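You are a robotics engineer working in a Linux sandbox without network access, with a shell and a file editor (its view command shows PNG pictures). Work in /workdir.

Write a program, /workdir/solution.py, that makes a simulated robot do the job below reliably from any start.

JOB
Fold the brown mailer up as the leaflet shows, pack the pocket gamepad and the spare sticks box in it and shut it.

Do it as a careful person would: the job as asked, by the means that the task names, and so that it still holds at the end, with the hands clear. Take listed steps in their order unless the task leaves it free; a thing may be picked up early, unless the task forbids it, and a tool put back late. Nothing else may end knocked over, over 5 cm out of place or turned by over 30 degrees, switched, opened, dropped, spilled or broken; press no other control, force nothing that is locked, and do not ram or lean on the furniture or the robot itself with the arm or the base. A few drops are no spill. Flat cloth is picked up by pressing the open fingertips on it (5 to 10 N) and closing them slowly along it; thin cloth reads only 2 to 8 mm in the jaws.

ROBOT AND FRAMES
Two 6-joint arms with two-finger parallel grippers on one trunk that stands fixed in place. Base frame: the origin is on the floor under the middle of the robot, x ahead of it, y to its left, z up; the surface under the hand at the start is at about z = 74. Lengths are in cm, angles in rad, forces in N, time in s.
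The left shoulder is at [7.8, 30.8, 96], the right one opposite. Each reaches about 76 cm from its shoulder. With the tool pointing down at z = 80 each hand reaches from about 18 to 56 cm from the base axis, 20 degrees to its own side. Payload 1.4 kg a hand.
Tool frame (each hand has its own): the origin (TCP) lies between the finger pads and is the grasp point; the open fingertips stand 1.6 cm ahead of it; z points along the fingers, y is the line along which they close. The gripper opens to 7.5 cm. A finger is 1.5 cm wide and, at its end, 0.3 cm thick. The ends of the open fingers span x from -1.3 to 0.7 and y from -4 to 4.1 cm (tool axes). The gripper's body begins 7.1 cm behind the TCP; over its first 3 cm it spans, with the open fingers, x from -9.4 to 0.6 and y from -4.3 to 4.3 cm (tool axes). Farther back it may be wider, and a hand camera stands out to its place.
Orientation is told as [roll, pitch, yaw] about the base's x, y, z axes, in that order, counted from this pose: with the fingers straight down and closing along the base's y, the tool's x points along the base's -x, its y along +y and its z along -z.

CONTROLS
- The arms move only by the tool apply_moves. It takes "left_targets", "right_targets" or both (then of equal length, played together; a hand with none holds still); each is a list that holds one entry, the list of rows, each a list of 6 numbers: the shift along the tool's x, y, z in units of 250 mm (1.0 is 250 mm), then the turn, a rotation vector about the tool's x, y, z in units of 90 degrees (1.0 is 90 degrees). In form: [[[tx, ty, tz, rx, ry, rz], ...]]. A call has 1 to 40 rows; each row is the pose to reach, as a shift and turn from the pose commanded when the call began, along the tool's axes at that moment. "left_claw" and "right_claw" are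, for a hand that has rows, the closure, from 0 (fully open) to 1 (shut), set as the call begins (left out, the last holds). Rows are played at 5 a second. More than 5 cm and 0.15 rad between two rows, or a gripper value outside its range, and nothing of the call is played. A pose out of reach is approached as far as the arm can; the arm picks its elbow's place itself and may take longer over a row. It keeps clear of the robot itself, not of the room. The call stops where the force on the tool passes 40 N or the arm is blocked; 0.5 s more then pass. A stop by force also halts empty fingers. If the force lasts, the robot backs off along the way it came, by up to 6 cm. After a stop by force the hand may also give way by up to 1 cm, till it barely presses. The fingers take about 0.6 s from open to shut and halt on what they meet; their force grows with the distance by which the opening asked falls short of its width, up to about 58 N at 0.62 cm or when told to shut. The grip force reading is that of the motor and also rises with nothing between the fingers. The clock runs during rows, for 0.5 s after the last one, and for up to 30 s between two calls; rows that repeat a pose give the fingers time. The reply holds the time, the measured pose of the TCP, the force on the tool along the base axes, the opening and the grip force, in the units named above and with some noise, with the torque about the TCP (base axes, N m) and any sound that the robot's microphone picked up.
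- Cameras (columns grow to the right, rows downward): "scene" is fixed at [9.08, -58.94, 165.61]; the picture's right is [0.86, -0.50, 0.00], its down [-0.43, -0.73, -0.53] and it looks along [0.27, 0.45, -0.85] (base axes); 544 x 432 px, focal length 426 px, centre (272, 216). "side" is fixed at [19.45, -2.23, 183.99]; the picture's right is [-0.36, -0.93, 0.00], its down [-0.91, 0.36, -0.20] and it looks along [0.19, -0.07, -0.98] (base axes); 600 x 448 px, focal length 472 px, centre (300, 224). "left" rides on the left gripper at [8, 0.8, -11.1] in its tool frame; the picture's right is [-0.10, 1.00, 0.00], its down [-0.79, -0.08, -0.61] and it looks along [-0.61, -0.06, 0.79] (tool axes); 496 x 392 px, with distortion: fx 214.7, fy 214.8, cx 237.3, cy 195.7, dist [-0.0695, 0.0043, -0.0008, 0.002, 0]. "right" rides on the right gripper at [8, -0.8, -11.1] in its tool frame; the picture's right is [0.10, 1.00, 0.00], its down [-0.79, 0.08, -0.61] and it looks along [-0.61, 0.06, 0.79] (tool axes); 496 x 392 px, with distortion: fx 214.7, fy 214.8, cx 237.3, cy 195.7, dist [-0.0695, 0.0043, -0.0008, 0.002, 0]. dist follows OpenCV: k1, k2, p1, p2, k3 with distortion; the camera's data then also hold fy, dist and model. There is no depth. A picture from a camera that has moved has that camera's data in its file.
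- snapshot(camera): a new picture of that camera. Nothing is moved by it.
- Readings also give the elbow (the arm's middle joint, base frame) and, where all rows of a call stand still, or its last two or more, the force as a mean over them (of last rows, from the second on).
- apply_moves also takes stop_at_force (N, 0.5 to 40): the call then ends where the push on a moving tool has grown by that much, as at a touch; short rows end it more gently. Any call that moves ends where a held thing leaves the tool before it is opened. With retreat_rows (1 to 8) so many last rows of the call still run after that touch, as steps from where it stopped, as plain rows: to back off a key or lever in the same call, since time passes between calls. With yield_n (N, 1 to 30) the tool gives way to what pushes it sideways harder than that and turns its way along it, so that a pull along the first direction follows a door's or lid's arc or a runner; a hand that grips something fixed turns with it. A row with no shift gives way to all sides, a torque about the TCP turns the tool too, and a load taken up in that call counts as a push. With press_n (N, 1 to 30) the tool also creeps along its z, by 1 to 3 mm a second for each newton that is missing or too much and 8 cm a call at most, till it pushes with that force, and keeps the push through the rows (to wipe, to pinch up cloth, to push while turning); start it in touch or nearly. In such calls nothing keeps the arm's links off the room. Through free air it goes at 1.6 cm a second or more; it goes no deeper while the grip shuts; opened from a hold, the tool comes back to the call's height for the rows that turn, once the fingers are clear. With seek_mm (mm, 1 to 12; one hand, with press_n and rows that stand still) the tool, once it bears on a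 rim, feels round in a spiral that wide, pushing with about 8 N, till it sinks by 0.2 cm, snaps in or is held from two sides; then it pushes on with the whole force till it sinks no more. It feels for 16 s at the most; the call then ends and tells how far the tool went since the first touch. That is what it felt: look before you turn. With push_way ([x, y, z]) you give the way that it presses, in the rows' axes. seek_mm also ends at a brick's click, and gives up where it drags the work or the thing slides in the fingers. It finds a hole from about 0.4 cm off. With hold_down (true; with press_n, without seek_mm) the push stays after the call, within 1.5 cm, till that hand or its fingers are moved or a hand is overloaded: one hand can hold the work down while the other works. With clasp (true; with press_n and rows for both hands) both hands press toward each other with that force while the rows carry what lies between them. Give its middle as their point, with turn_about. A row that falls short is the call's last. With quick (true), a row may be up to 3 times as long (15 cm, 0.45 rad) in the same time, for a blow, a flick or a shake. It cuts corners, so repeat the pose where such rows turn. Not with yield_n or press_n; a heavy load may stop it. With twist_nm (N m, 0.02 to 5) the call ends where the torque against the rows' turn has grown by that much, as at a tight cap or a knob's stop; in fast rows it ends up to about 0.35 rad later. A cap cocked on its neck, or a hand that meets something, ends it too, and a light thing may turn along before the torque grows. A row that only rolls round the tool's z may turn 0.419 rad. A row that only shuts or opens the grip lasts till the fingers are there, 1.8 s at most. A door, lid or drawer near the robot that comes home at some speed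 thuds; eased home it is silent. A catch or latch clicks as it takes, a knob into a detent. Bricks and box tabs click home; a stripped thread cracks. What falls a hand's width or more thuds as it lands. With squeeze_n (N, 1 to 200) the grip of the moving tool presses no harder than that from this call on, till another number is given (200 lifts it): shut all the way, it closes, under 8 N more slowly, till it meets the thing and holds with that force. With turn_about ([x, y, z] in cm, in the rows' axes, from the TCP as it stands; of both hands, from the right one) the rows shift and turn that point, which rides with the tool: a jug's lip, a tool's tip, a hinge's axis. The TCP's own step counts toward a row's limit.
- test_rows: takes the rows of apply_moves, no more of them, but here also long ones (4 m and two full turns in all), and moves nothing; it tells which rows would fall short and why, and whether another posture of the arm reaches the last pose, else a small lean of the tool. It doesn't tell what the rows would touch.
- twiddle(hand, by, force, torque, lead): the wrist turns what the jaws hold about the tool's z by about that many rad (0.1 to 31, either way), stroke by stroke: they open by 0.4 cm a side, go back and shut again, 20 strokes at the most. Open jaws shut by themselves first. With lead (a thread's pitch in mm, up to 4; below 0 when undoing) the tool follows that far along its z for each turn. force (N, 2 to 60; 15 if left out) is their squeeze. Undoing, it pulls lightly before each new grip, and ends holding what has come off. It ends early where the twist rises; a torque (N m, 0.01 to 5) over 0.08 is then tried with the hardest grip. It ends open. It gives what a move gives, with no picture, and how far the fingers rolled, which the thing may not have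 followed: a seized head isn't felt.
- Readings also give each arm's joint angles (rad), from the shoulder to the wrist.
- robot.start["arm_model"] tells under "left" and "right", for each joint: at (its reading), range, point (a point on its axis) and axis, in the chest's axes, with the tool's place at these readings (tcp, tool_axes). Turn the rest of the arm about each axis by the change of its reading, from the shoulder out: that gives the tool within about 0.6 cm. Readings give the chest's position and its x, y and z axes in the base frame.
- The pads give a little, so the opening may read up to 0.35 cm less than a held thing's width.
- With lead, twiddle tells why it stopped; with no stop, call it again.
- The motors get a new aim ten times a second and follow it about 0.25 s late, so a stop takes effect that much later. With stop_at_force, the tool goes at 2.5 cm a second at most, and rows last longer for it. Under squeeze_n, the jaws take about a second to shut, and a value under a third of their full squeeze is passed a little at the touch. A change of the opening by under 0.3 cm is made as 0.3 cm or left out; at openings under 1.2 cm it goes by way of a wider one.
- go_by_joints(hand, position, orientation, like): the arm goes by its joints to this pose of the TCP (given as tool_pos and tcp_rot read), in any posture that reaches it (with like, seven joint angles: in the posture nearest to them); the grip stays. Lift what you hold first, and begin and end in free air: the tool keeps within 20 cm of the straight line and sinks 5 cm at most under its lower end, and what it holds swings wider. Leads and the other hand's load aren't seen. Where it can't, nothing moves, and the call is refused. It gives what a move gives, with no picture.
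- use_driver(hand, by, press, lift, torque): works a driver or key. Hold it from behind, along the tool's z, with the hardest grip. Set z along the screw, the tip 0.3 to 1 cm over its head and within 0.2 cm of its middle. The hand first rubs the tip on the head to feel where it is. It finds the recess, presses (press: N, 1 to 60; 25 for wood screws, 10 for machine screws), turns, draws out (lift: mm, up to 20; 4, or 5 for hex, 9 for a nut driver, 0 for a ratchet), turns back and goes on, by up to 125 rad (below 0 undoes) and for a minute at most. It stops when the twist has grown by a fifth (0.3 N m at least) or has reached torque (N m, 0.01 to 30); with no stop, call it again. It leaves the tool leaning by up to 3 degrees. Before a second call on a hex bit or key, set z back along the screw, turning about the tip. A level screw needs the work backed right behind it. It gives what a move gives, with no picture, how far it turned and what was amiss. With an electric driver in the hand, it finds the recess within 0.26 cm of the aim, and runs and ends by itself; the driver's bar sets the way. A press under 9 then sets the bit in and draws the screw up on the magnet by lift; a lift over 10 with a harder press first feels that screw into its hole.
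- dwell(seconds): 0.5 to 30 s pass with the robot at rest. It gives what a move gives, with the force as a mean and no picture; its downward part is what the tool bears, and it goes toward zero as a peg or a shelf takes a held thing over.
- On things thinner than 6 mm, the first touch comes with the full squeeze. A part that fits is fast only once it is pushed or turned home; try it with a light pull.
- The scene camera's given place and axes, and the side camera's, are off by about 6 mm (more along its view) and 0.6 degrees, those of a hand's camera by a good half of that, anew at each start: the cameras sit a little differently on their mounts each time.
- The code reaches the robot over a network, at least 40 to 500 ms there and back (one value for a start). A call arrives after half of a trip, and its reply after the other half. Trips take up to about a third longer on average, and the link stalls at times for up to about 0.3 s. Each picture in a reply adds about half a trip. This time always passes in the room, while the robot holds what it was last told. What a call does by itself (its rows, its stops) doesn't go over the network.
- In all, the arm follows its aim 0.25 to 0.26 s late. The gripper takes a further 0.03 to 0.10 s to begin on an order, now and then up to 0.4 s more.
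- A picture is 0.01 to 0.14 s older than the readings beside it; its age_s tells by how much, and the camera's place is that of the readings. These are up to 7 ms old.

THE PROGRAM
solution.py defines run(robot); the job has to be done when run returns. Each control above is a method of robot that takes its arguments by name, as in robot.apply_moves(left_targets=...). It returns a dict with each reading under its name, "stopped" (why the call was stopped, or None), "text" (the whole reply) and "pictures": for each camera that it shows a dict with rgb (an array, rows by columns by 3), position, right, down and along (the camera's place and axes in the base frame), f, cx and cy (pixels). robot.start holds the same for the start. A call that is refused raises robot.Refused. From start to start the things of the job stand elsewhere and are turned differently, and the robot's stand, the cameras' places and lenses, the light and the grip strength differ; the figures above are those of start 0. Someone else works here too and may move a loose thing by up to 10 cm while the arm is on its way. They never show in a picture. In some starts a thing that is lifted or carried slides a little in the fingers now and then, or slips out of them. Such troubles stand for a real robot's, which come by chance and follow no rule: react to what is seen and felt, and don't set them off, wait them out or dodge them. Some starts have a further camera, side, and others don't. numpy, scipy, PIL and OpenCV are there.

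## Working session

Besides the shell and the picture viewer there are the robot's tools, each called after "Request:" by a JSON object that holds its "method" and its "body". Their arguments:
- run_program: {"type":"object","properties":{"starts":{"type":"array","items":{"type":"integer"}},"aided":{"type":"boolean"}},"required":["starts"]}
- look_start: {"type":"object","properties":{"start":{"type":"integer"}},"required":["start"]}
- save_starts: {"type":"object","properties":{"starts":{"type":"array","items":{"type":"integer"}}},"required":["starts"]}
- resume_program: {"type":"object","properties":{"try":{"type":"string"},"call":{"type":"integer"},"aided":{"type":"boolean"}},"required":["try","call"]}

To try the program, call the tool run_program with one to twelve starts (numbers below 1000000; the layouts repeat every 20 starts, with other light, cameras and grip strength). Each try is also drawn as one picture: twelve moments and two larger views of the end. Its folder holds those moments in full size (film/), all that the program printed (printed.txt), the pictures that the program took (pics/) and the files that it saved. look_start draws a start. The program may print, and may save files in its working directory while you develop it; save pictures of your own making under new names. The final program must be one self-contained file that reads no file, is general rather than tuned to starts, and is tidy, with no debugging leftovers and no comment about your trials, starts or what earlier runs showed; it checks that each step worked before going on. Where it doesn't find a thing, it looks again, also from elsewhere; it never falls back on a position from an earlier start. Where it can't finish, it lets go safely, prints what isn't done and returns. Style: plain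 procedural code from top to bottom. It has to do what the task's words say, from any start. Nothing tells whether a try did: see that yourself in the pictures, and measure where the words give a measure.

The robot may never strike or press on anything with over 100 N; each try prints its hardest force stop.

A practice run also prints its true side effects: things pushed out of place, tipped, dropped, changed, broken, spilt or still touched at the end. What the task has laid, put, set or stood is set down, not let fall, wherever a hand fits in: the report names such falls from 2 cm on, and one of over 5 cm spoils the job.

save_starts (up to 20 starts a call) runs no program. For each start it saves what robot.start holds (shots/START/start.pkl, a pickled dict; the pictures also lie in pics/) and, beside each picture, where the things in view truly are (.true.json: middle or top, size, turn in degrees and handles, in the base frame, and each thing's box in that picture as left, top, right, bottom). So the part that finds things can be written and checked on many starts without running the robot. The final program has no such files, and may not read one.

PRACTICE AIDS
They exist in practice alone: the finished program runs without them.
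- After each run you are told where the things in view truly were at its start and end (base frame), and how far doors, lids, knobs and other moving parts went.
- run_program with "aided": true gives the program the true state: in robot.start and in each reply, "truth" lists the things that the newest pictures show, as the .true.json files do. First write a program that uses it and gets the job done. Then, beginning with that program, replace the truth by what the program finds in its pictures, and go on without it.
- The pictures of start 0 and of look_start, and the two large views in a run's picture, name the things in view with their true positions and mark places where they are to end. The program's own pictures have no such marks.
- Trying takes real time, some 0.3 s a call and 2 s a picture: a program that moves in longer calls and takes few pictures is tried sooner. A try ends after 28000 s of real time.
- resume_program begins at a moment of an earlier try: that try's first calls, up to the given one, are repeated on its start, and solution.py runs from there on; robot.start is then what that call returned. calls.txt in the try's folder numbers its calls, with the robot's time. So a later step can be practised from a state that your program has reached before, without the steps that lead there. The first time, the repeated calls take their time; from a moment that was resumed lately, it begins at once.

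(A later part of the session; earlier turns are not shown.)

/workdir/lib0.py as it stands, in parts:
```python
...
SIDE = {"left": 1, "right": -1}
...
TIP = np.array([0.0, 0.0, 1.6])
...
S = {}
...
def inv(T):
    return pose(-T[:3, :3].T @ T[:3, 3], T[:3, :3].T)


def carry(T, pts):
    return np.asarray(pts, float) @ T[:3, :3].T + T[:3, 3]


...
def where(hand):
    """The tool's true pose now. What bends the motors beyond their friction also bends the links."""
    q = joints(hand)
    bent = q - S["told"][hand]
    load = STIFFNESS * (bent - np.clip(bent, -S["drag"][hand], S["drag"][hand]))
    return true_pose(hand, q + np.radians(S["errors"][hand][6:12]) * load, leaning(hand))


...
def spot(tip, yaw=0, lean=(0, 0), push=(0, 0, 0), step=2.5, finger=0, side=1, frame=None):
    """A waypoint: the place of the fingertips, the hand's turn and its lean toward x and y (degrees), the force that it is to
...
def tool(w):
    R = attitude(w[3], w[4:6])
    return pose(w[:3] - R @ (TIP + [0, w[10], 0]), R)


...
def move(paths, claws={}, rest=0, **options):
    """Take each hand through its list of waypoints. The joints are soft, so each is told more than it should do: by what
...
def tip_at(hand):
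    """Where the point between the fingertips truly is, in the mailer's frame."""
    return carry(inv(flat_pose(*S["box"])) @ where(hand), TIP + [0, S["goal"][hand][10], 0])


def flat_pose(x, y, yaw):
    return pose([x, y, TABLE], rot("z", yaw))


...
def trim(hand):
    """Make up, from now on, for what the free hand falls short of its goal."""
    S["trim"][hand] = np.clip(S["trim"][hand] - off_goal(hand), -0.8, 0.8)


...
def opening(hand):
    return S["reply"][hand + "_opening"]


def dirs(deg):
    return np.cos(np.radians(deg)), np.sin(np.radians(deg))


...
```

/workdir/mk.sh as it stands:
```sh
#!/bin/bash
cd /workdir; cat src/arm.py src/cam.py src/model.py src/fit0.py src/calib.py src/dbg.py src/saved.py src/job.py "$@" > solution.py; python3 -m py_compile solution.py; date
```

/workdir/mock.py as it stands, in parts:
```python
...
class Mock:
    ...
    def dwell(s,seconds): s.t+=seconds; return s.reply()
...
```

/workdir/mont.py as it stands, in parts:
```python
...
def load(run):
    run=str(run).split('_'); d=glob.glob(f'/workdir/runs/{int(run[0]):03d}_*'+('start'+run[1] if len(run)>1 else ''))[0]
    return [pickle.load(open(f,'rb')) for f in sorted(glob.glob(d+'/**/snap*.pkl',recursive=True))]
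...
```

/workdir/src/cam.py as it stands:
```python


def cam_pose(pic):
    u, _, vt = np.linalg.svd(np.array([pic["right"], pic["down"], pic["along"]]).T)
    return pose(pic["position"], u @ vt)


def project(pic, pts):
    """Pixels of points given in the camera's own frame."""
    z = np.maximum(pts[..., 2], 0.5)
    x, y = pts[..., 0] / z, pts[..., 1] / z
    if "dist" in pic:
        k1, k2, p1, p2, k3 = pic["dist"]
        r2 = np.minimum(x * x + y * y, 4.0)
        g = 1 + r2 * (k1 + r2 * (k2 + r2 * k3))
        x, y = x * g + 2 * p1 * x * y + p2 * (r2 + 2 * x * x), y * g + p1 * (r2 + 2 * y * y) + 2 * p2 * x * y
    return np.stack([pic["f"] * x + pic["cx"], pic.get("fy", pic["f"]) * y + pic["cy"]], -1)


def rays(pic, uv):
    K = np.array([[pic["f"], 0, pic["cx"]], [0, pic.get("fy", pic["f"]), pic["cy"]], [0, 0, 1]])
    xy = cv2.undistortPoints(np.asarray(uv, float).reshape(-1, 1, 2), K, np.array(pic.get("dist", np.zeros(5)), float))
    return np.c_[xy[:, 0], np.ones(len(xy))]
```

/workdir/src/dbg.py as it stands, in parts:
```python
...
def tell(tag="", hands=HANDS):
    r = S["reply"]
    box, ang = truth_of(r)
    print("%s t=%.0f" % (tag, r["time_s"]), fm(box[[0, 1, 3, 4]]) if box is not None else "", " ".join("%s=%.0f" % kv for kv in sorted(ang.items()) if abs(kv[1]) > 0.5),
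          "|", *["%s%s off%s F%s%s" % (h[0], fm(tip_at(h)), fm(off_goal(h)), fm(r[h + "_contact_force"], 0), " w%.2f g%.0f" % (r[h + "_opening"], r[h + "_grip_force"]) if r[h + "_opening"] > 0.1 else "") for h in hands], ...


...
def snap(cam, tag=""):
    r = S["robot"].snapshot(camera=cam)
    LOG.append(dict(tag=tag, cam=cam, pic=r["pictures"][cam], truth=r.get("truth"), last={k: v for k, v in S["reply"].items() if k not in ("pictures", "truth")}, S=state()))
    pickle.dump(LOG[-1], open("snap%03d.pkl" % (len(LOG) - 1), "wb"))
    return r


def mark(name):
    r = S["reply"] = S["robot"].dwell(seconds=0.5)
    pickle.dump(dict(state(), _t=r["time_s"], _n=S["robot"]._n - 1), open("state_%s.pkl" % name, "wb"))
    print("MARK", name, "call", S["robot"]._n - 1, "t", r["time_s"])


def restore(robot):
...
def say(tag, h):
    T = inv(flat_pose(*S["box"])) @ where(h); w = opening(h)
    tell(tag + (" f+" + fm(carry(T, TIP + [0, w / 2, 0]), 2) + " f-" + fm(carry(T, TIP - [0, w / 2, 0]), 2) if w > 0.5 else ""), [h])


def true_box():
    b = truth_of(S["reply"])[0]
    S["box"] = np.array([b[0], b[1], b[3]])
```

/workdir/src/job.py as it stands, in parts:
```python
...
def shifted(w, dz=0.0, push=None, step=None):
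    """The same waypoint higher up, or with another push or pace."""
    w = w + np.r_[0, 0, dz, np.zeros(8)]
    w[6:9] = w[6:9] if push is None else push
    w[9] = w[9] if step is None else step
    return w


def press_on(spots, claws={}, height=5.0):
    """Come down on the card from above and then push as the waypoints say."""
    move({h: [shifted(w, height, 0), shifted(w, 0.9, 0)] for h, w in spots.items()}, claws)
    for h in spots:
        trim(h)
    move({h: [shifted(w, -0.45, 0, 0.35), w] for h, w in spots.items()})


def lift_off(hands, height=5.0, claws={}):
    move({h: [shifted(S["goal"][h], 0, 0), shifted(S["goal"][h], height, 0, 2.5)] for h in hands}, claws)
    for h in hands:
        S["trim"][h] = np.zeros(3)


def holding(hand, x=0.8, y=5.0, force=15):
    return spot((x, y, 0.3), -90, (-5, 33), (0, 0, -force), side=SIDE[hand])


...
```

```bash
cd /workdir && cat > src/e9.py <<'EOF'


def pry_wall(hand, end, y, N=11):
    r = 6.29 if end < 0 else 6.0
    def at(a, dr=0.0, dz=0.0, n=0.0, v=0.0, step=2.5):
        c, s = dirs(a)
        return spot((end * (5.66 + (r + dr) * c), y, r * s + dz), -90 + (0 if end < 0 else 1), (end * 6, 0), (-end * n, 0, v), step, finger=end * 3.75, side=SIDE[hand])
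    move({hand: [at(0, 0.5, 5), at(0, 0.5, 0.9)]}, {hand: 0})
    trim(hand)
    move({hand: [at(0, 0.5, -0.2, step=0.35), at(0, 0.5, -0.05, 0, -5)]}); say("down", hand)
    move({hand: [at(0, 0, -0.05, N, -4)]}, rest=1); say("push", hand)
    move({hand: [at(0, 0, 0, N, 1), at(6, 0, 0, N, 1.5, 0.35), at(12, 0, 0, N, 0.5, 0.35)]}); say("12", hand)
    move({hand: [at(20, 0, 0, N * 0.82), at(30, 0, 0, N * 0.64), at(40, 0, 0, N * 0.45)]}); say("40", hand)
    move({hand: [at(40, -3.5, 0, 4, step=1.2), at(40, -5.9, 0, 4, step=1.2)]}); say("90", hand)
    move({hand: [at(40, 0.5, 0, 0), at(40, 0.5, 6, 0)]}); say("free", hand)
    S["trim"][hand] = np.zeros(3)


def run(robot):
    restore(robot)
    press_on({"left": holding("left", 3.8, 2.5)}, {"left": 1})
    pry_wall("right", -1, 3.0)
    snap("scene")
    lift_off(["left"], 2)
    press_on({"left": holding("left", -2.5, -2.0)}, {"left": 1}, 2)
    pry_wall("right", 1, 10.5)
    snap("scene")
    tell("end")
    mark("a")
EOF
./mk.sh src/e9.py && python3 mock.py
```

```text
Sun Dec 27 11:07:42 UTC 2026
mock ok: time 43 calls 24
left min [ 0.25  0.09  2.05 -0.12  1.23 -0.74] max [0.9  0.69 2.23 0.92 1.52 0.12]
right min [ 0.19  0.02  1.28  0.32  1.35 -1.08] max [1.08 0.99 2.21 1.26 1.83 0.19]
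  NEAR (3, 'left table') (0.7, 'f2+1')
  NEAR (4, 'left table') (0.7, 'f2+1')
  NEAR (4, 'arms') (0.3, 'plate', 'f2-1')
  NEAR (4, 'right trunk') (0.7, 'f2+1')
  NEAR (5, 'left table') (0.7, 'f2+1')
  NEAR (5, 'right trunk') (0.8, 'f2+1')
  NEAR (5, 'arms') (0.1, 'plate', 'f2-1')
  NEAR (6, 'left table') (0.7, 'f2+1')
  NEAR (6, 'arms') (0.0, 'fore', 'j6')
  NEAR (7, 'left table') (0.7, 'f2+1')
  NEAR (7, 'arms') (0.0, 'j5', 'j6')
  NEAR (8, 'left table') (0.7, 'f2+1')
  NEAR (8, 'arms') (0.0, 'fore', 'j6')
  NEAR (9, 'left table') (0.7, 'f2+1')
  NEAR (9, 'arms') (0.0, 'j5', 'j6')
  NEAR (10, 'left table') (0.7, 'f2+1')
  NEAR (10, 'arms') (0.0, 'fore', 'j6')
  NEAR (12, 'arms') (0.0, 'fore', 'j6')
  NEAR (13, 'arms') (0.0, 'motor', 'f0-1')
  NEAR (14, 'arms') (0.0, 'motor', 'f0-1')
  NEAR (15, 'arms') (0.0, 'j6', 'plate')
  NEAR (18, 'arms') (0.4, 'j6', 'f2+1')
  NEAR (19, 'arms') (0.6, 'j6', 'f2+1')
  NEAR (20, 'arms') (0.0, 'j6', 'f2+1')
  NEAR (21, 'arms') (0.6, 'j6', 'f2+1')
```

```bash
cd /workdir && cat > src/e9.py <<'EOF'


def straddle(hand, end, y, F=22, top=32):
    edge = 11.95 if end < 0 else 11.66
    yaw = -90 + (0 if end < 0 else 3)
    def at(x, z, tilt, w, share=0.0, f=0.0, n=0.0, step=2.5):
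        """x, z: outer fingertip; share: the part of the load on the inner finger"""
        c, s = dirs(tilt)
        return spot((end * (x - share * w * c), y, z + share * w * s), yaw, (end * tilt, 0), (-end * n, 0, -f), step, finger=end * w * (0.5 - share), side=SIDE[hand])
    w = 7.45
    move({hand: [at(edge + 0.5, 5, 6, w), at(edge + 0.5, 0.9, 6, w)]}, {hand: 0})
    trim(hand)
    move({hand: [at(edge + 0.5, -0.2, 6, w, step=0.35), at(edge + 0.5, -0.05, 6, w, 0, 4), at(edge - 0.2, -0.05, 6, w, 0, 4, 2.5, 0.3)]}); say("drag", hand)
    x = abs(carry(inv(flat_pose(*S["box"])) @ where(hand), TIP + [0, end * SIDE[hand] * w / 2, 0])[0])
    move({hand: [at(x, -0.05, 6, w, 0, 6, 1), at(x, -0.05, 2.3, w, 0.2, 10, 1), at(x, -0.07, 2.3, w, 0.7, F, 2)]}); say("load", hand)
    move({hand: [at(x, -0.07, 2.3, w, 0.7, F, 2)]}, {hand: 1}, rest=2, squeeze_n=5); say("squeeze", hand)
    w = opening(hand)
    def rolled(a):
        return spot((end * (x - w), y, 0.22), yaw, (-end * a, 0), (-end * 2, 0, -F), finger=-end * w / 2, side=SIDE[hand])
    move({hand: [rolled(a) for a in (-2, -1, 0, 1)]}); say("begun", hand)
    move({hand: [rolled(a) for a in (1, 1, 2, 3.5, 5, 7, 9, 12)]}, {hand: 1}, squeeze_n=9); say("12", hand)
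    move({hand: [rolled(a) for a in np.arange(15, top + 1, 3)]}); say("top", hand)
    width = opening(hand)
    up = S["goal"][hand]
    move({hand: [shifted(up, 0, 0)]}, {hand: 0}, rest=1, squeeze_n=200)
    away = shifted(up, 0, 0)
    away[:3] -= 5 * tool(up)[:3, 2]
    move({hand: [away]}); say("free", hand)
    S["trim"][hand] = np.zeros(3)


def run(robot):
    restore(robot)
    straddle("right", -1, 3.0)
    move({"right": [spot((-4, 22, 14), -20, side=-1)]})
    snap("scene"); S["reply"] = robot.dwell(seconds=0.5); true_box(); tell("front")
    straddle("left", 1, 10.6)
    snap("scene"); S["reply"] = robot.dwell(seconds=0.5)
    tell("end")
    mark("a")
EOF
./mk.sh src/e9.py && python3 mock.py
```

```text
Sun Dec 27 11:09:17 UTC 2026
mock ok: time 44 calls 26
left min [ 0.19  0.04  1.34  0.06  1.49 -0.87] max [0.89 0.96 2.27 1.05 2.03 0.19]
right min [ 0.27  0.02  1.11  0.45  1.18 -0.99] max [1.08 1.12 2.21 1.46 1.68 0.13]
  NEAR (2, 'right trunk') (0.7, 'f2+1')
  NEAR (3, 'right trunk') (0.9, 'f2+1')
  NEAR (7, 'right table') (0.9, 'f2-1')
  NEAR (8, 'right table') (-1.7, 'f2-1')
  NEAR (9, 'right table') (0.3, 'f2-1')
  NEAR (16, 'left table') (-0.5, 'f2+1')
  NEAR (17, 'left table') (-0.3, 'f2+1')
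  NEAR (18, 'left table') (0.2, 'f2+1')
  NEAR (20, 'left table') (0.8, 'f2-1')
```

Request:
{"method": "resume_program", "body": {"try": "005_start12", "call": 41, "aided": true}}

```text
start 12: the program ran to its end; ended at 90 s after 24 calls; force stops 1, the hardest at 43 N; side effects: none; picture: runs/029_start12/film.png
truly, at the start (base frame, cm): brown mailer middle [32.8, -0.5, 74.1], turned -87.0 degrees; pocket gamepad middle [43.8, 21.8, 74.8], turned -158.0 degrees; brown mailer inside top [33.2, -0.5, 74.3], turned -87.0 degrees; spare sticks box middle [45.4, -32.0, 75.0], turned -119.0 degrees; brown mailer right wall top middle [33.5, -17.0, 74.1], turned to 0.0 degrees (shut 90.0, open 0.0); brown mailer right inner wall middle [33.6, -20.4, 74.1], turned to 0.0 degrees (shut 90.0, open 0.0); brown mailer left wall top middle [32.0, 15.9, 74.1], turned to 0.0 degrees (shut 90.0, open 0.0); brown mailer right outer wall middle [33.3, -13.5, 74.1], turned to -0.0 degrees (shut 90.0, open 0.0); brown mailer left inner wall middle [31.9, 19.4, 74.1], turned to 0.0 degrees (shut 90.0, open 0.0); brown mailer left outer wall middle [32.2, 12.5, 74.1], turned to -0.0 degrees (shut 90.0, open 0.0); brown mailer left back ear middle [40.9, 11.8, 74.1], turned to 0.0 degrees (shut 90.0, open 0.0); brown mailer right back ear middle [41.9, -12.1, 74.1], turned to 0.0 degrees (shut 90.0, open 0.0); brown mailer right front ear middle [24.6, -12.9, 74.1], turned to -0.0 degrees (shut 90.0, open 0.0); brown mailer left front ear middle [23.6, 11.1, 74.1], turned to -0.0 degrees (shut 90.0, open 0.0); brown mailer left lid wing middle [49.8, 11.3, 74.1], turned to 0.0 degrees (shut 90.0, open 0.0); brown mailer right lid wing middle [50.7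, -10.8, 74.1], turned to 0.0 degrees (shut 90.0, open 0.0)
truly, at the end (base frame, cm): brown mailer middle [33.1, 0.0, 74.6], turned -88.0 degrees; pocket gamepad middle [43.8, 21.8, 74.8], turned -158.0 degrees; brown mailer inside top [33.6, 0.1, 74.7], turned -88.0 degrees; spare sticks box middle [45.4, -32.0, 75.0], turned -119.0 degrees; brown mailer left back ear middle [41.3, 12.4, 74.2], turned to 0.1 degrees (shut 90.0, open 0.0); brown mailer left outer wall middle [32.6, 13.0, 74.6], turned to 0.0 degrees (shut 90.0, open 0.0); brown mailer left wall top middle [32.5, 16.5, 74.6], turned to 0.1 degrees (shut 90.0, open 0.0); brown mailer left inner wall middle [32.3, 19.9, 74.6], turned to 0.0 degrees (shut 90.0, open 0.0); brown mailer back wall middle [41.9, 0.4, 74.2], turned to 5.6 degrees (shut 90.0, open 0.0); brown mailer left front ear middle [24.0, 11.7, 75.3], turned to 0.9 degrees (shut 90.0, open 0.0); brown mailer right inner wall middle [34.0, -19.9, 74.6], turned to -0.0 degrees (shut 90.0, open 0.0); brown mailer left lid wing middle [50.1, 11.8, 74.2], turned to 0.0 degrees (shut 90.0, open 0.0); brown mailer right wall top middle [33.8, -16.4, 74.6], turned to -0.0 degrees (shut 90.0, open 0.0); brown mailer right front ear middle [25.0, -12.3, 75.3], turned to 0.1 degrees (shut 90.0, open 0.0); brown mailer right outer wall middle [33.7, -12.9, 74.6], turned to 0.0 degrees (shut 90.0, open 0.0); brown mailer front wall middle [24.4, -0.3, 75.3], turned to 0.0 degrees (shut 90.0, open 0.0)
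truly, parts that move: brown mailer right wall top turns from 90 (shut) to 0 (open) degrees: 0 at the start, 0 to 0 on the way, -0 at the end; brown mailer right inner wall turns from 90 (shut) to 0 (open) degrees: 0 at the start, 0 to 0 on the way, -0 at the end; brown mailer left wall top turns from 90 (shut) to 0 (open) degrees: 0 at the start, 0 to 0.1 on the way, 0.1 at the end; brown mailer right outer wall turns from 90 (shut) to 0 (open) degrees: -0 at the start, -0.1 to -0 on the way, 0 at the end; brown mailer left inner wall turns from 90 (shut) to 0 (open) degrees: 0 at the start, 0 to 0 on the way, 0 at the end; brown mailer left outer wall turns from 90 (shut) to 0 (open) degrees: -0 at the start, -0 to 0.3 on the way, 0 at the end; brown mailer left back ear turns from 90 (shut) to 0 (open) degrees: 0 at the start, 0 to 5.2 on the way, 0.1 at the end; brown mailer right back ear turns from 90 (shut) to 0 (open) degrees: 0 at the start, 0 to 0 on the way, 0 at the end
 r(-8.9,-3.0,4.8) off(0.0,0.0,0.0) F(-2,-1,1) w7.49 g0
move cut short: right hand out of reach, approached as far as the arm can: row 1 (row 1: the arm would meet the robot's body; short by 2.4 cm and 0.035 rad)
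squeeze f+(-11.67,-2.83,4.39) f-(-5.96,-2.82,4.98) t=51 (32.8,-0.5,3.0,0.0)  | r(-8.8,-2.8,4.7) off(0.0,0.0,0.0) F(1,2,0) w5.74 g0
move cut short: right hand out of reach, approached as far as the arm can: row 4 (row 4: the arm would meet the robot's body; short by 0.9 cm and 0.017 rad)
begun f+(-11.94,-3.95,0.10) f-(-8.44,-3.92,0.19) t=53 (32.8,-0.5,3.0,0.0)  | r(-10.2,-3.9,0.1) off(0.0,0.0,0.0) F(-1,2,8) w3.50 g8
move cut short: stopped in row 8 (right hand): the force on the tool passed its limit at 43 N (the readings are from after the stop); the commanded pose is now the measured one
12 f+(-11.52,-4.90,0.39) f-(-8.62,-4.87,0.32) t=55 (32.8,-0.6,3.0,0.0)  | r(-10.1,-4.9,0.4) off(0.0,0.0,0.0) F(0,0,1) w2.90 g0
top f+(-11.29,-4.83,1.96) f-(-8.92,-4.91,0.45) t=58 (32.8,-0.6,3.0,0.0)  | r(-7.7,-4.9,-0.3) off(-0.6,-2.0,-0.6) F(-2,-2,25) w2.81 g0
free f+(-10.55,-2.76,6.98) f-(-4.13,-2.70,3.13) t=62 (33.4,0.0,2.0,0.0)  | r(-4.9,-2.7,3.6) off(-0.4,0.3,-1.0) F(-3,-2,-1) w7.49 g0
front t=66 (33.4,0.0,2.0,0.0)  | l(-4.8,24.5,13.9) off(0.1,-0.1,-0.0) F(-0,1,-1) w7.49 g0 r(-5.2,-22.7,12.6) off(-0.2,0.0,-1.4) F(2,1,0) w7.49 g0
drag f+(11.14,10.50,0.35) f-(3.72,10.10,1.25) t=72 (32.8,-0.1,3.0,0.0)  | l(11.1,10.5,0.4) off(-0.3,-0.1,0.4) F(2,0,6) w7.49 g0
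load f+(10.48,10.70,-0.47) f-(3.04,10.29,-0.06) t=74 (32.8,-0.1,3.0,0.0)  | l(5.3,10.4,-0.2) off(-0.6,-0.2,-0.3) F(-1,-0,29) w7.46 g0
squeeze f+(10.42,10.70,-0.43) f-(3.47,10.33,-0.12) t=76 (32.9,0.0,3.0,0.0)  | l(5.5,10.4,-0.2) off(-0.4,-0.2,-0.3) F(1,1,28) w6.96 g5
begun f+(10.41,10.56,0.06) f-(3.52,10.21,0.12) t=78 (33.0,0.0,3.0,0.0) back=2 | l(3.5,10.2,0.1) off(-0.7,-0.4,-0.1) F(5,-2,25) w6.90 g7
12 f+(10.42,10.55,1.36) f-(3.67,10.16,0.19) t=80 (32.9,0.0,3.0,0.0) back=13 backL=5 | l(3.6,10.2,0.2) off(-0.5,-0.5,-0.0) F(5,-2,25) w6.86 g4
top f+(7.61,10.45,2.11) f-(3.64,10.23,0.10) t=83 (33.0,0.0,3.0,0.0) back=6 frontL=1 lid=-2 | l(2.5,10.2,-0.5) off(-1.6,-0.5,-0.7) F(-1,-1,25) w4.46 g0
free f+(8.04,11.12,8.09) f-(1.53,10.68,4.41) t=86 (33.1,0.0,2.0,4.0) back=6 frontL=1 lid=-2 | l(1.8,10.7,4.5) off(0.1,0.1,-0.0) F(4,-4,-2) w7.49 g0
end t=88 (33.1,0.0,2.0,4.0) back=6 frontL=1 | l(1.6,10.8,4.5) off(-0.1,0.2,-0.1) F(3,-2,-1) w7.49 g0 r(-5.3,-22.7,12.6) off(-0.3,-0.0,-1.4) F(2,1,1) w7.49 g0
MARK a call 24 t 89.4
```

```bash
cd /workdir && head -8 runs/029_start12/printed.txt | cut -c1-220; python3 -c "
import json
d=json.load(open('shots/12/pics/000_scene.true.json'))
for t in d if isinstance(d,list) else d['things'] if 'things' in d else d.values():
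    print(str(t)[:260])
" | grep -v "mailer [a-z ]*\(wall\|ear\|wing\|top\)" | head -20
```

```text
move cut short: right hand out of reach, approached as far as the arm can: row 14 (row 14: the arm would meet the robot's body; short by 2.1 cm and 0.017 rad)
move cut short: right hand out of reach, approached as far as the arm can: row 1 (row 1: the arm would meet the robot's body; short by 0.9 cm and 0.017 rad)
drag f+(-12.73,-3.11,4.48) f-(-5.28,-3.08,5.22) t=49 (32.8,-0.5,3.0,0.0)  | r(-9.0,-3.1,4.9) off(0.0,0.0,0.0) F(-1,-2,1) w7.49 g0
move cut short: right hand out of reach, approached as far as the arm can: row 1 (row 1: the arm would meet the robot's body; short by 2.4 cm and 0.017 rad)
load f+(-12.66,-2.98,4.46) f-(-5.20,-2.95,5.22) t=50 (32.8,-0.5,3.0,0.0)  | r(-8.9,-3.0,4.8) off(0.0,0.0,0.0) F(-2,-1,1) w7.49 g0
move cut short: right hand out of reach, approached as far as the arm can: row 1 (row 1: the arm would meet the robot's body; short by 2.4 cm and 0.035 rad)
squeeze f+(-11.67,-2.83,4.39) f-(-5.96,-2.82,4.98) t=51 (32.8,-0.5,3.0,0.0)  | r(-8.8,-2.8,4.7) off(0.0,0.0,0.0) F(1,2,0) w5.74 g0
move cut short: right hand out of reach, approached as far as the arm can: row 4 (row 4: the arm would meet the robot's body; short by 0.9 cm and 0.017 rad)
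{'name': 'brown mailer', 'centre': [32.8, -0.5, 74.1], 'size': [19.6, 11.3, 0.3], 'yaw': -87.0, 'tilt': 0, 'foot_top_z': [74.0, 74.3], 'box': [185, 218, 280, 297]}
{'name': 'pocket gamepad', 'centre': [43.8, 21.8, 74.8], 'size': [12.0, 5.0, 1.7], 'yaw': -158.0, 'tilt': 0, 'foot_top_z': [74.0, 75.7], 'box': [220, 168, 266, 196]}
{'name': 'brown mailer inside', 'top': [33.2, -0.5, 74.3], 'size': [15.2, 8.6], 'yaw': -87.0}
{'name': 'spare sticks box', 'centre': [45.4, -32.0, 75.0], 'size': [7.0, 4.5, 2.0], 'yaw': -119.0, 'tilt': 0, 'foot_top_z': [74.0, 76.0], 'box': [362, 330, 397, 378]}
```

View /workdir/runs/029_start12/film.png

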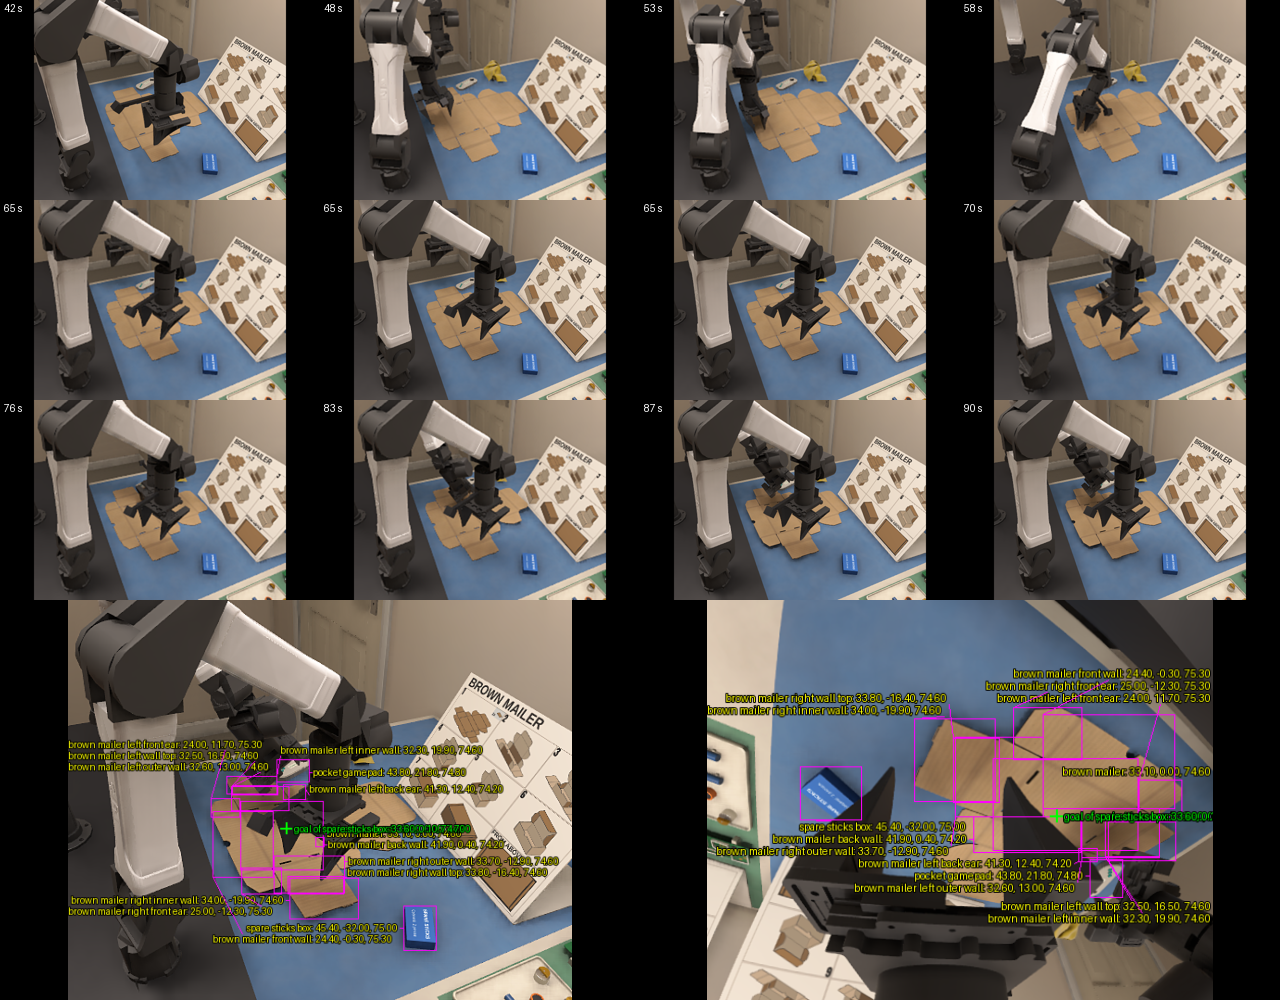

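```bash
cd /workdir && python3 - <<'EOF'
s=open('src/e9.py').read()
s=s.replace("def straddle(hand, end, y, F=22, top=32):","def straddle(hand, end, y, F=22, top=36, H=6):")
s=s.replace("(-end * 2, 0, -F), finger=-end * w / 2","(-end * (2 + (H - 2) * min(1, (a + 2) / 5)), 0, -F), finger=-end * w / 2")
s=s.replace("squeeze_n=9); say(\"12\", hand)","squeeze_n=10); say(\"12\", hand)")
s=s.replace("""    move({hand: [rolled(a) for a in np.arange(15, top + 1, 3)]}); say("top", hand)""","""    move({hand: [rolled(a) for a in (15, 18, 21, 24)]}); say("24", hand)
    move({hand: [rolled(a) for a in np.arange(27, top + 1, 3)]}); say("top", hand)""")
s=s[:s.index("def run")]+'''
def run(robot):
    restore(robot)
    h = "left"
    w = spot((0, 1, 0.3), 0, (0, 0), (0, 0, -15))
    press_on({h: w}, {h: 1}); say("on", h)
    for n in (4, 6, 8, 10, 12):
        move({h: [shifted(w, 0, (0, n, -15))]}, rest=1); say("n%d" % n, h)
    here = spot(tip_at(h) * [1, 1, 0] + [0, 0, 0.3])
    move({h: [here, shifted(here, 5), spot((0, 22, 14))]})
    S["trim"][h] = np.zeros(3)
    true_box()
    straddle("right", 1, 10.6)
    snap("scene"); S["reply"] = robot.dwell(seconds=0.5)
    tell("end")
    mark("a")
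'''
open('src/e9.py','w').write(s)
EOF
./mk.sh src/e9.py && python3 mock.py
```

```text
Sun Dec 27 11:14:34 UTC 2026
mock ok: time 38 calls 23
left min [0.27 0.1  1.49 0.48 1.58 0.28] max [0.79 0.97 2.17 1.04 1.83 0.86]
right min [ 0.19  0.04  1.27 -0.16  1.44 -1.07] max [0.86 1.   2.42 1.1  1.99 0.19]
  NEAR (5, 'left table') (0.9, 'f2-1')
  NEAR (6, 'left table') (0.7, 'f2-1')
  NEAR (7, 'left table') (0.5, 'f2-1')
  NEAR (8, 'left table') (0.4, 'f2-1')
  NEAR (12, 'right table') (-0.7, 'f2-1')
  NEAR (13, 'right table') (-0.5, 'f2-1')
  NEAR (14, 'right table') (0.5, 'f2-1')
  NEAR (15, 'right table') (0.7, 'f2-1')
  NEAR (16, 'right table') (0.9, 'f2-1')
  NEAR (17, 'right table') (-0.2, 'f2+1')
  NEAR (18, 'right table') (1.0, 'f2+1')
```

Request:
{"method": "resume_program", "body": {"try": "005_start12", "call": 41, "aided": true}}

```text
start 12: the program ran to its end; ended at 89 s after 21 calls; force stops 1, the hardest at 40 N; side effects: none; picture: runs/030_start12/film.png
truly, at the start (base frame, cm): brown mailer middle [32.8, -0.5, 74.1], turned -87.0 degrees; pocket gamepad middle [43.8, 21.8, 74.8], turned -158.0 degrees; brown mailer inside top [33.2, -0.5, 74.3], turned -87.0 degrees; spare sticks box middle [45.4, -32.0, 75.0], turned -119.0 degrees; brown mailer right wall top middle [33.5, -17.0, 74.1], turned to 0.0 degrees (shut 90.0, open 0.0); brown mailer right inner wall middle [33.6, -20.4, 74.1], turned to 0.0 degrees (shut 90.0, open 0.0); brown mailer left wall top middle [32.0, 15.9, 74.1], turned to 0.0 degrees (shut 90.0, open 0.0); brown mailer right outer wall middle [33.3, -13.5, 74.1], turned to -0.0 degrees (shut 90.0, open 0.0); brown mailer left inner wall middle [31.9, 19.4, 74.1], turned to 0.0 degrees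 (shut 90.0, open 0.0); brown mailer left outer wall middle [32.2, 12.5, 74.1], turned to -0.0 degrees (shut 90.0, open 0.0); brown mailer left back ear middle [40.9, 11.8, 74.1], turned to 0.0 degrees (shut 90.0, open 0.0); brown mailer right back ear middle [41.9, -12.1, 74.1], turned to 0.0 degrees (shut 90.0, open 0.0); brown mailer right front ear middle [24.6, -12.9, 74.1], turned to -0.0 degrees (shut 90.0, open 0.0); brown mailer left front ear middle [23.6, 11.1, 74.1], turned to -0.0 degrees (shut 90.0, open 0.0); brown mailer left lid wing middle [49.8, 11.3, 74.1], turned to 0.0 degrees (shut 90.0, open 0.0); brown mailer right lid wing middle [50.7, -10.8, 74.1], turned to 0.0 degrees (shut 90.0, open 0.0)
truly, at the end (base frame, cm): brown mailer middle [31.2, 6.5, 74.2], turned -91.0 degrees; pocket gamepad middle [43.9, 24.0, 74.8], turned -178.0 degrees; brown mailer inside top [31.6, 6.5, 74.3], turned -91.0 degrees; spare sticks box middle [45.4, -32.0, 75.0], turned -119.0 degrees; brown mailer right outer wall middle [31.0, -6.5, 74.1], turned to -0.0 degrees (shut 90.0, open 0.0); brown mailer right back ear middle [39.7, -5.6, 74.2], turned to 0.3 degrees (shut 90.0, open 0.0); brown mailer right wall top middle [31.0, -10.0, 74.2], turned to 0.0 degrees (shut 90.0, open 0.0); brown mailer right inner wall middle [30.9, -13.4, 74.2], turned to 0.0 degrees (shut 90.0, open 0.0); brown mailer back wall middle [40.0, 6.4, 74.1], turned to -0.0 degrees (shut 90.0, open 0.0); brown mailer right front ear middle [22.4, -5.4, 74.2], turned to 0.2 degrees (shut 90.0, open 0.0); brown mailer right lid wing middle [48.5, -4.8, 74.2], turned to 0.1 degrees (shut 90.0, open 0.0); brown mailer left wall top middle [31.4, 23.0, 74.2], turned to -0.0 degrees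 (shut 90.0, open 0.0); brown mailer left outer wall middle [31.3, 19.5, 74.2], turned to 0.0 degrees (shut 90.0, open 0.0); brown mailer left inner wall middle [31.4, 26.4, 74.2], turned to -0.0 degrees (shut 90.0, open 0.0); brown mailer front wall middle [22.4, 6.6, 74.2], turned to 0.2 degrees (shut 90.0, open 0.0); brown mailer left back ear middle [40.0, 18.4, 74.2], turned to 0.3 degrees (shut 90.0, open 0.0)
truly, parts that move: brown mailer right wall top turns from 90 (shut) to 0 (open) degrees: 0 at the start, -0.1 to 0 on the way, 0 at the end; brown mailer right inner wall turns from 90 (shut) to 0 (open) degrees: 0 at the start, 0 to 0 on the way, 0 at the end; brown mailer left wall top turns from 90 (shut) to 0 (open) degrees: 0 at the start, 0 to 0 on the way, -0 at the end; brown mailer right outer wall turns from 90 (shut) to 0 (open) degrees: -0 at the start, -0 to 0.2 on the way, -0 at the end; brown mailer left inner wall turns from 90 (shut) to 0 (open) degrees: 0 at the start, 0 to 0 on the way, -0 at the end; brown mailer left outer wall turns from 90 (shut) to 0 (open) degrees: -0 at the start, -0 to 0.5 on the way, 0 at the end; brown mailer left back ear turns from 90 (shut) to 0 (open) degrees: 0 at the start, 0 to 0.4 on the way, 0.3 at the end; brown mailer right back ear turns from 90 (shut) to 0 (open) degrees: 0 at the start, 0 to 0.3 on the way, 0.3 at the end
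on t=50 (32.8,-0.5,3.0,0.0)  | l(0.1,0.7,0.2) off(0.1,-0.3,-0.1) F(1,-0,22)
n4 t=51 (32.8,-0.5,3.0,0.0)  | l(-0.0,0.9,0.2) off(-0.0,-0.1,-0.1) F(0,-8,19)
n6 t=52 (32.8,-0.5,3.0,0.0)  | l(-0.1,0.9,0.1) off(-0.1,-0.1,-0.2) F(1,-8,20)
n8 t=54 (32.8,0.3,2.0,0.0)  | l(0.1,1.7,0.1) off(0.0,0.7,-0.2) F(0,-8,21)
move cut short: stopped in row 2 (left hand): the force on the tool passed its limit at 40 N (the readings are from after the stop); the commanded pose is now the measured one
n10 t=55 (32.8,1.8,2.0,0.0)  | l(0.4,2.8,0.4) off(0.0,0.0,0.0) F(0,0,-0)
n12 t=57 (31.8,6.0,0.0,0.0)  | l(-0.4,7.8,0.1) off(-0.7,6.8,-0.2) F(3,-9,24)
drag f+(3.80,-10.13,1.35) f-(11.23,-10.58,0.47) t=67 (31.0,6.6,-1.0,0.0)  | r(11.2,-10.6,0.5) off(-0.3,0.0,0.5) F(7,2,6) w7.49 g0
load f+(3.59,-10.49,0.16) f-(11.04,-10.82,0.03) t=69 (31.0,6.6,-1.0,0.0)  | r(5.8,-10.6,0.1) off(-0.2,0.0,-0.0) F(-1,4,29) w7.46 g0
squeeze f+(3.79,-10.56,0.02) f-(11.01,-10.87,-0.05) t=75 (31.0,6.6,-1.0,0.0)  | r(5.9,-10.7,-0.0) off(-0.1,-0.1,-0.1) F(-2,2,30) w7.23 g3
begun f+(3.88,-10.37,0.11) f-(9.91,-10.64,0.12) t=76 (31.0,6.6,-1.0,0.0)  | r(3.3,-10.3,0.1) off(-0.7,0.3,-0.1) F(6,3,24) w6.04 g10
12 f+(3.75,-10.54,0.14) f-(6.94,-10.71,0.61) t=79 (31.0,6.6,-1.0,0.0)  | r(1.8,-10.4,-0.1) off(-2.2,0.2,-0.4) F(2,1,26) w3.23 g0
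24 t=80 (31.1,6.6,-1.0,0.0)  | r(0.5,-10.4,-0.9) off(-3.5,0.2,-1.1) F(-2,6,31) w0.23 g0
top t=82 (31.1,6.6,-1.0,0.0)  | r(0.7,-10.3,-1.6) off(-3.3,0.3,-1.8) F(2,6,22)
free f+(0.98,-10.51,4.18) f-(7.05,-10.98,8.54) t=86 (31.2,6.5,-1.0,0.0)  | r(1.1,-10.5,4.3) off(0.0,0.1,-0.0) F(2,3,-2) w7.49 g0
end t=87 (31.2,6.5,-1.0,0.0)  | l(-0.2,15.3,14.7) off(-0.1,0.6,0.7) F(1,-1,-1) r(1.0,-10.6,4.2) off(-0.0,0.0,-0.1) F(2,2,-1) w7.49 g0
MARK a call 21 t 88.6
```

```bash
cd /workdir && cat > src/e9.py <<'EOF'


def fingertips(hand):
    """Both fingertips in the mailer's frame, the one that lies farther along x first."""
    T = inv(flat_pose(*S["box"])) @ where(hand)
    tips = carry(T, [TIP + [0, s * opening(hand) / 2, 0] for s in (1, -1)])
    return tips[np.argsort(-tips[:, 0])]


def straddle(hand, end, y, F=22, top=36, H=6):
    edge = 11.95 if end < 0 else 11.62
    x = edge + 0.5 - 7.45
    def at(tilt, w=7.45, n=0.0, share=1.0, f=F):
        c, s = dirs(tilt)
        return spot((end * (x + (1 - share) * w * c), y, 0.22 - (1 - share) * w * s), -90, (end * tilt, 0), (-end * n, 0, -f), finger=end * w * (0.5 - share), side=SIDE[hand])
    press_on({hand: at(2.0, share=0.85)}, {hand: 0}); say("down", hand)
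    tilt = 2.0
    for _ in range(3):
        outer, inner = fingertips(hand)[::end]
        high = outer[2] - inner[2] + 0.24
        if abs(high) < 0.06:
            break
        tilt += np.degrees(high / 7.45) * 1.3
        move({hand: [at(tilt, share=0.85)]}); say("level %.1f" % tilt, hand)
    move({hand: [at(tilt, 7.1, 1.5, 0.85)]}, {hand: 1}, rest=3, squeeze_n=8); say("squeeze", hand)
    w = opening(hand)
    x = abs(fingertips(hand)[::end][1][0] - S["trim"][hand][0])
    move({hand: [at(tilt + 1.5, w, 2, 0.7)]}); say("seat", hand)
    move({hand: [at(tilt, w, H, 0.9)] + [at(-a, w, H) for a in (-1, 0, 1, 2, 3.5, 5, 7, 9, 12)]}, {hand: 1}, squeeze_n=10); say("12", hand)
    move({hand: [at(-a, w, H) for a in (15, 18, 21, 24)]}); say("24", hand)
    move({hand: [at(-a, w, H) for a in np.arange(27, top + 1, 3)]}); say("top", hand)
    up = S["goal"][hand]
    move({hand: [shifted(up, 0, (0, 0, -8)), shifted(up, 0, 0)]}, {hand: 0}, squeeze_n=200)
    away = shifted(up, 0, 0)
    away[:3] -= 5 * tool(up)[:3, 2]
    move({hand: [away]}); say("free", hand)
    S["trim"][hand] = np.zeros(3)


def run(robot):
    restore(robot)
    straddle("right", 1, 11.3)
    move({"right": [spot((-2, 24, 14), -20, side=-1)]})
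    snap("scene"); S["reply"] = robot.dwell(seconds=0.5); true_box(); tell("back")
    h = "left"
    w = spot((0, 0, 0.3), -60, (0, 10), (0, 0, -8))
    press_on({h: w}, {h: 1}); say("on", h)
    move({h: [spot((0, 0, 0.3), -60, (0, 10), (3, 0, -8)), spot((1.8, 0, 0.3), -60, (0, 10), (3, 0, -8), 0.5)]}); say("dragged", h)
    lift_off([h]); snap(h); S["reply"] = robot.dwell(seconds=0.5); true_box()
    straddle("left", -1, 5)
    snap("scene"); S["reply"] = robot.dwell(seconds=0.5)
    tell("end")
    mark("a")
EOF
./mk.sh src/e9.py && python3 mock.py
```

```text
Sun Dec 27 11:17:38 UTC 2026
mock ok: time 56 calls 35
left min [ 0.19  0.04  1.36  0.3   1.11 -0.81] max [1.29 1.   2.18 1.34 1.78 0.19]
right min [ 0.22  0.08  1.47 -0.18  1.42 -1.11] max [0.89 1.   2.49 1.01 2.01 0.09]
  NEAR (3, 'right table') (-0.8, 'f2+1')
  NEAR (8, 'right table') (1.0, 'f2-1')
  NEAR (10, 'right table') (0.2, 'f2+1')
  NEAR (11, 'right table') (0.7, 'f2+1')
  NEAR (22, 'left trunk') (1.4, 'f2-1')
  NEAR (23, 'left trunk') (0.0, 'f2-1')
  NEAR (24, 'left trunk') (0.0, 'plate')
  NEAR (25, 'left trunk') (0.0, 'plate')
  NEAR (26, 'left trunk') (0.0, 'plate')
  NEAR (27, 'left trunk') (0.0, 'plate')
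  NEAR (29, 'left table') (-0.6, 'f2+1')
  NEAR (30, 'left table') (0.9, 'f2+1')
```

Request:
{"method": "resume_program", "body": {"try": "005_start12", "call": 41, "aided": true}}

```text
start 12: the program ran to its end; ended at 101 s after 31 calls; force stops 1, the hardest at 44 N; side effects: none; picture: runs/031_start12/film.png
truly, at the start (base frame, cm): brown mailer middle [32.8, -0.5, 74.1], turned -87.0 degrees; pocket gamepad middle [43.8, 21.8, 74.8], turned -158.0 degrees; brown mailer inside top [33.2, -0.5, 74.3], turned -87.0 degrees; spare sticks box middle [45.4, -32.0, 75.0], turned -119.0 degrees; brown mailer right wall top middle [33.5, -17.0, 74.1], turned to 0.0 degrees (shut 90.0, open 0.0); brown mailer right inner wall middle [33.6, -20.4, 74.1], turned to 0.0 degrees (shut 90.0, open 0.0); brown mailer left wall top middle [32.0, 15.9, 74.1], turned to 0.0 degrees (shut 90.0, open 0.0); brown mailer right outer wall middle [33.3, -13.5, 74.1], turned to -0.0 degrees (shut 90.0, open 0.0); brown mailer left inner wall middle [31.9, 19.4, 74.1], turned to 0.0 degrees (shut 90.0, open 0.0); brown mailer left outer wall middle [32.2, 12.5, 74.1], turned to -0.0 degrees (shut 90.0, open 0.0); brown mailer left back ear middle [40.9, 11.8, 74.1], turned to 0.0 degrees (shut 90.0, open 0.0); brown mailer right back ear middle [41.9, -12.1, 74.1], turned to 0.0 degrees (shut 90.0, open 0.0); brown mailer right front ear middle [24.6, -12.9, 74.1], turned to -0.0 degrees (shut 90.0, open 0.0); brown mailer left front ear middle [23.6, 11.1, 74.1], turned to -0.0 degrees (shut 90.0, open 0.0); brown mailer left lid wing middle [49.8, 11.3, 74.1], turned to 0.0 degrees (shut 90.0, open 0.0); brown mailer right lid wing middle [50.7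, -10.8, 74.1], turned to 0.0 degrees (shut 90.0, open 0.0)
truly, at the end (base frame, cm): brown mailer middle [33.1, -0.4, 74.2], turned -88.0 degrees; pocket gamepad middle [43.8, 21.8, 74.8], turned -158.0 degrees; brown mailer inside top [33.5, -0.4, 74.3], turned -88.0 degrees; spare sticks box middle [45.4, -32.0, 75.0], turned -119.0 degrees; brown mailer front wall middle [24.3, -0.8, 74.2], turned to 0.3 degrees (shut 90.0, open 0.0); brown mailer left front ear middle [23.9, 11.2, 74.2], turned to 0.0 degrees (shut 90.0, open 0.0); brown mailer left outer wall middle [32.5, 12.5, 74.2], turned to 0.0 degrees (shut 90.0, open 0.0); brown mailer left wall top middle [32.4, 16.0, 74.2], turned to 0.0 degrees (shut 90.0, open 0.0); brown mailer back wall middle [41.8, -0.1, 74.8], turned to 12.9 degrees (shut 90.0, open 0.0); brown mailer left back ear middle [41.2, 11.9, 74.8], turned to -0.0 degrees (shut 90.0, open 0.0); brown mailer right inner wall middle [33.9, -20.3, 74.2], turned to -0.0 degrees (shut 90.0, open 0.0); brown mailer left inner wall middle [32.2, 19.5, 74.2], turned to 0.0 degrees (shut 90.0, open 0.0); brown mailer right wall top middle [33.8, -16.9, 74.2], turned to 0.3 degrees (shut 90.0, open 0.0); brown mailer right front ear middle [24.9, -12.8, 74.3], turned to 1.2 degrees (shut 90.0, open 0.0); brown mailer right outer wall middle [33.6, -13.4, 74.2], turned to 0.0 degrees (shut 90.0, open 0.0); brown mailer right back ear middle [42.2, -12.1, 74.8], turned to -0.7 degrees (shut 90.0, open 0.0)
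truly, parts that move: brown mailer right wall top turns from 90 (shut) to 0 (open) degrees: 0 at the start, 0 to 0.3 on the way, 0.3 at the end; brown mailer right inner wall turns from 90 (shut) to 0 (open) degrees: 0 at the start, 0 to 0 on the way, -0 at the end; brown mailer left wall top turns from 90 (shut) to 0 (open) degrees: 0 at the start, 0 to 0 on the way, 0 at the end; brown mailer right outer wall turns from 90 (shut) to 0 (open) degrees: -0 at the start, -0 to 1.4 on the way, 0 at the end; brown mailer left inner wall turns from 90 (shut) to 0 (open) degrees: 0 at the start, 0 to 0 on the way, 0 at the end; brown mailer left outer wall turns from 90 (shut) to 0 (open) degrees: -0 at the start, -0 to 0.1 on the way, 0 at the end; brown mailer left back ear turns from 90 (shut) to 0 (open) degrees: 0 at the start, 0 to 0 on the way, -0 at the end; brown mailer right back ear turns from 90 (shut) to 0 (open) degrees: 0 at the start, -0.7 to 13.3 on the way, -0.7 at the end
.3,-11.5,-0.0) off(0.1,-0.2,-0.3) F(7,1,26) w6.63 g6
free f+(1.30,-11.22,4.14) f-(7.36,-11.23,8.55) t=65 (32.7,-0.5,3.0,0.0) back=11 backR=-1 frontR=1 lid=-2 | r(1.5,-11.2,4.2) off(0.2,0.1,-0.0) F(2,1,-2) w7.49 g0
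back t=70 (32.7,-0.5,3.0,0.0) backR=-1 frontR=1 | l(-3.6,25.2,13.9) off(0.1,0.0,0.1) F(0,-1,-1) w7.49 g0 r(-2.6,-24.1,13.9) off(0.1,0.1,-0.1) F(-2,1,-1) w7.49 g0
on t=76 (32.7,-0.5,3.0,0.0) back=12 backR=-1 frontR=1 lid=-2 | l(-0.2,0.2,0.4) off(-0.2,0.2,0.1) F(-0,-2,14)
dragged t=78 (33.1,-0.5,3.0,0.0) back=12 backR=-1 frontR=1 lid=-2 | l(0.2,0.5,0.3) off(-1.6,0.4,0.0) F(-6,2,10)
move cut short: left hand out of reach, approached as far as the arm can: row 6 (row 6: the arm would meet the robot's body; short by 0.5 cm and 0.017 rad)
down f+(-5.19,4.76,0.20) f-(-12.67,4.78,-0.03) t=85 (33.1,-0.5,3.0,0.0) back=12 backR=-1 frontR=1 | l(-8.9,4.8,0.1) off(0.0,0.0,0.0) F(0,0,13) w7.49 g0
move cut short: left hand out of reach, approached as far as the arm can: row 1 (row 1: the arm would meet the robot's body; short by 1.6 cm and 0.035 rad)
squeeze f+(-5.24,4.78,0.20) f-(-12.56,4.79,-0.03) t=87 (33.1,-0.5,3.0,0.0) back=13 backR=-1 frontR=1 | l(-8.9,4.8,0.1) off(0.0,0.0,0.0) F(-0,0,13) w7.33 g7
move cut short: left hand out of reach, approached as far as the arm can: row 1 (row 1: the arm would meet the robot's body; short by 1.4 cm and 0.017 rad)
seat f+(-5.27,4.84,0.16) f-(-12.60,4.84,-0.06) t=88 (33.1,-0.5,3.0,0.0) back=13 backR=-1 frontR=1 | l(-8.9,4.8,0.1) off(0.0,0.0,0.0) F(2,-0,15) w7.33 g7
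move cut short: stopped in row 7 (left hand): the force on the tool passed its limit at 44 N (the readings are from after the stop); the commanded pose is now the measured one
12 f+(-5.40,5.78,0.48) f-(-12.59,5.78,0.27) t=90 (33.2,-0.4,2.0,0.0) back=13 backR=-1 frontR=1 | l(-9.0,5.8,0.4) off(0.0,0.0,0.0) F(-0,-1,1) w7.19 g0
24 f+(-5.35,5.50,0.32) f-(-11.86,5.38,3.37) t=93 (33.2,-0.4,2.0,0.0) back=13 backR=-1 frontR=1 | l(-5.3,5.5,0.3) off(-0.1,0.5,0.1) F(-7,1,32) w7.19 g0
top f+(-5.41,5.58,0.51) f-(-11.07,5.41,4.89) t=95 (33.2,-0.4,2.0,0.0) back=13 backR=-1 frontR=1 | l(-5.3,5.6,0.5) off(-0.1,0.6,0.2) F(-4,-0,30) w7.16 g0
free f+(-2.30,4.33,3.33) f-(-8.34,4.46,7.71) t=98 (33.1,-0.4,2.0,1.0) back=13 backR=-1 frontR=1 | l(-2.4,4.3,3.4) off(-0.0,-0.7,-0.9) F(-3,3,0) w7.46 g0
end t=100 (33.1,-0.4,2.0,0.0) back=13 backR=-1 frontR=1 | l(-2.4,4.4,3.3) off(-0.0,-0.6,-1.0) F(-2,1,1) w7.46 g0 r(-3.0,-24.1,13.9) off(0.2,0.1,-0.1) F(0,1,0) w7.49 g0
MARK a call 31 t 101.1
```

```bash
cd /workdir && head -9 runs/031_start12/printed.txt | cut -c1-200
```

```text
down f+(4.36,-11.43,0.10) f-(11.82,-11.39,-0.22) t=51 (32.8,-0.5,3.0,0.0)  | r(5.5,-11.4,0.1) off(-0.3,-0.1,-0.1) F(-5,0,30) w7.46 g0
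level 1.2 f+(4.46,-11.50,0.23) f-(11.92,-11.48,-0.05) t=52 (32.8,-0.5,3.0,0.0)  | r(5.6,-11.5,0.2) off(-0.2,-0.2,-0.0) F(2,2,26) w7.46 g0
squeeze f+(4.41,-11.40,0.15) f-(11.54,-11.36,-0.11) t=54 (32.8,-0.5,3.0,0.0)  | r(5.5,-11.4,0.1) off(-0.2,-0.1,-0.1) F(3,1,23) w7.13 g7
seat f+(4.42,-11.48,0.06) f-(11.51,-11.45,-0.24) t=55 (32.8,-0.5,3.0,0.0)  | r(6.5,-11.5,-0.0) off(0.3,-0.2,-0.2) F(-1,-1,27) w7.10 g4
12 f+(4.46,-11.38,0.24) f-(11.30,-11.35,1.72) t=58 (32.7,-0.5,3.0,0.0) back=15 backR=12 | r(4.4,-11.4,0.2) off(0.3,-0.1,0.0) F(11,3,28) w7.00 g6
24 f+(4.41,-11.49,0.01) f-(10.62,-11.50,2.86) t=60 (32.7,-0.5,3.0,1.0) back=30 backR=13 frontR=1 outerR=1 | r(4.3,-11.5,-0.1) off(0.1,-0.2,-0.3) F(8,2,25) w6.83 g10
top f+(4.47,-11.50,0.11) f-(9.80,-11.55,4.04) t=62 (32.7,-0.5,3.0,1.0) back=44 backR=13 frontR=1 outerR=1 | r(4.3,-11.5,-0.0) off(0.1,-0.2,-0.3) F(7,1,26) w6.63 g6
free f+(1.30,-11.22,4.14) f-(7.36,-11.23,8.55) t=65 (32.7,-0.5,3.0,0.0) back=11 backR=-1 frontR=1 lid=-2 | r(1.5,-11.2,4.2) off(0.2,0.1,-0.0) F(2,1,-2) w7.49 g0
back t=70 (32.7,-0.5,3.0,0.0) backR=-1 frontR=1 | l(-3.6,25.2,13.9) off(0.1,0.0,0.1) F(0,-1,-1) w7.49 g0 r(-2.6,-24.1,13.9) off(0.1,0.1,-0.1) F(-2,1,-1) w7.49 g0
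```

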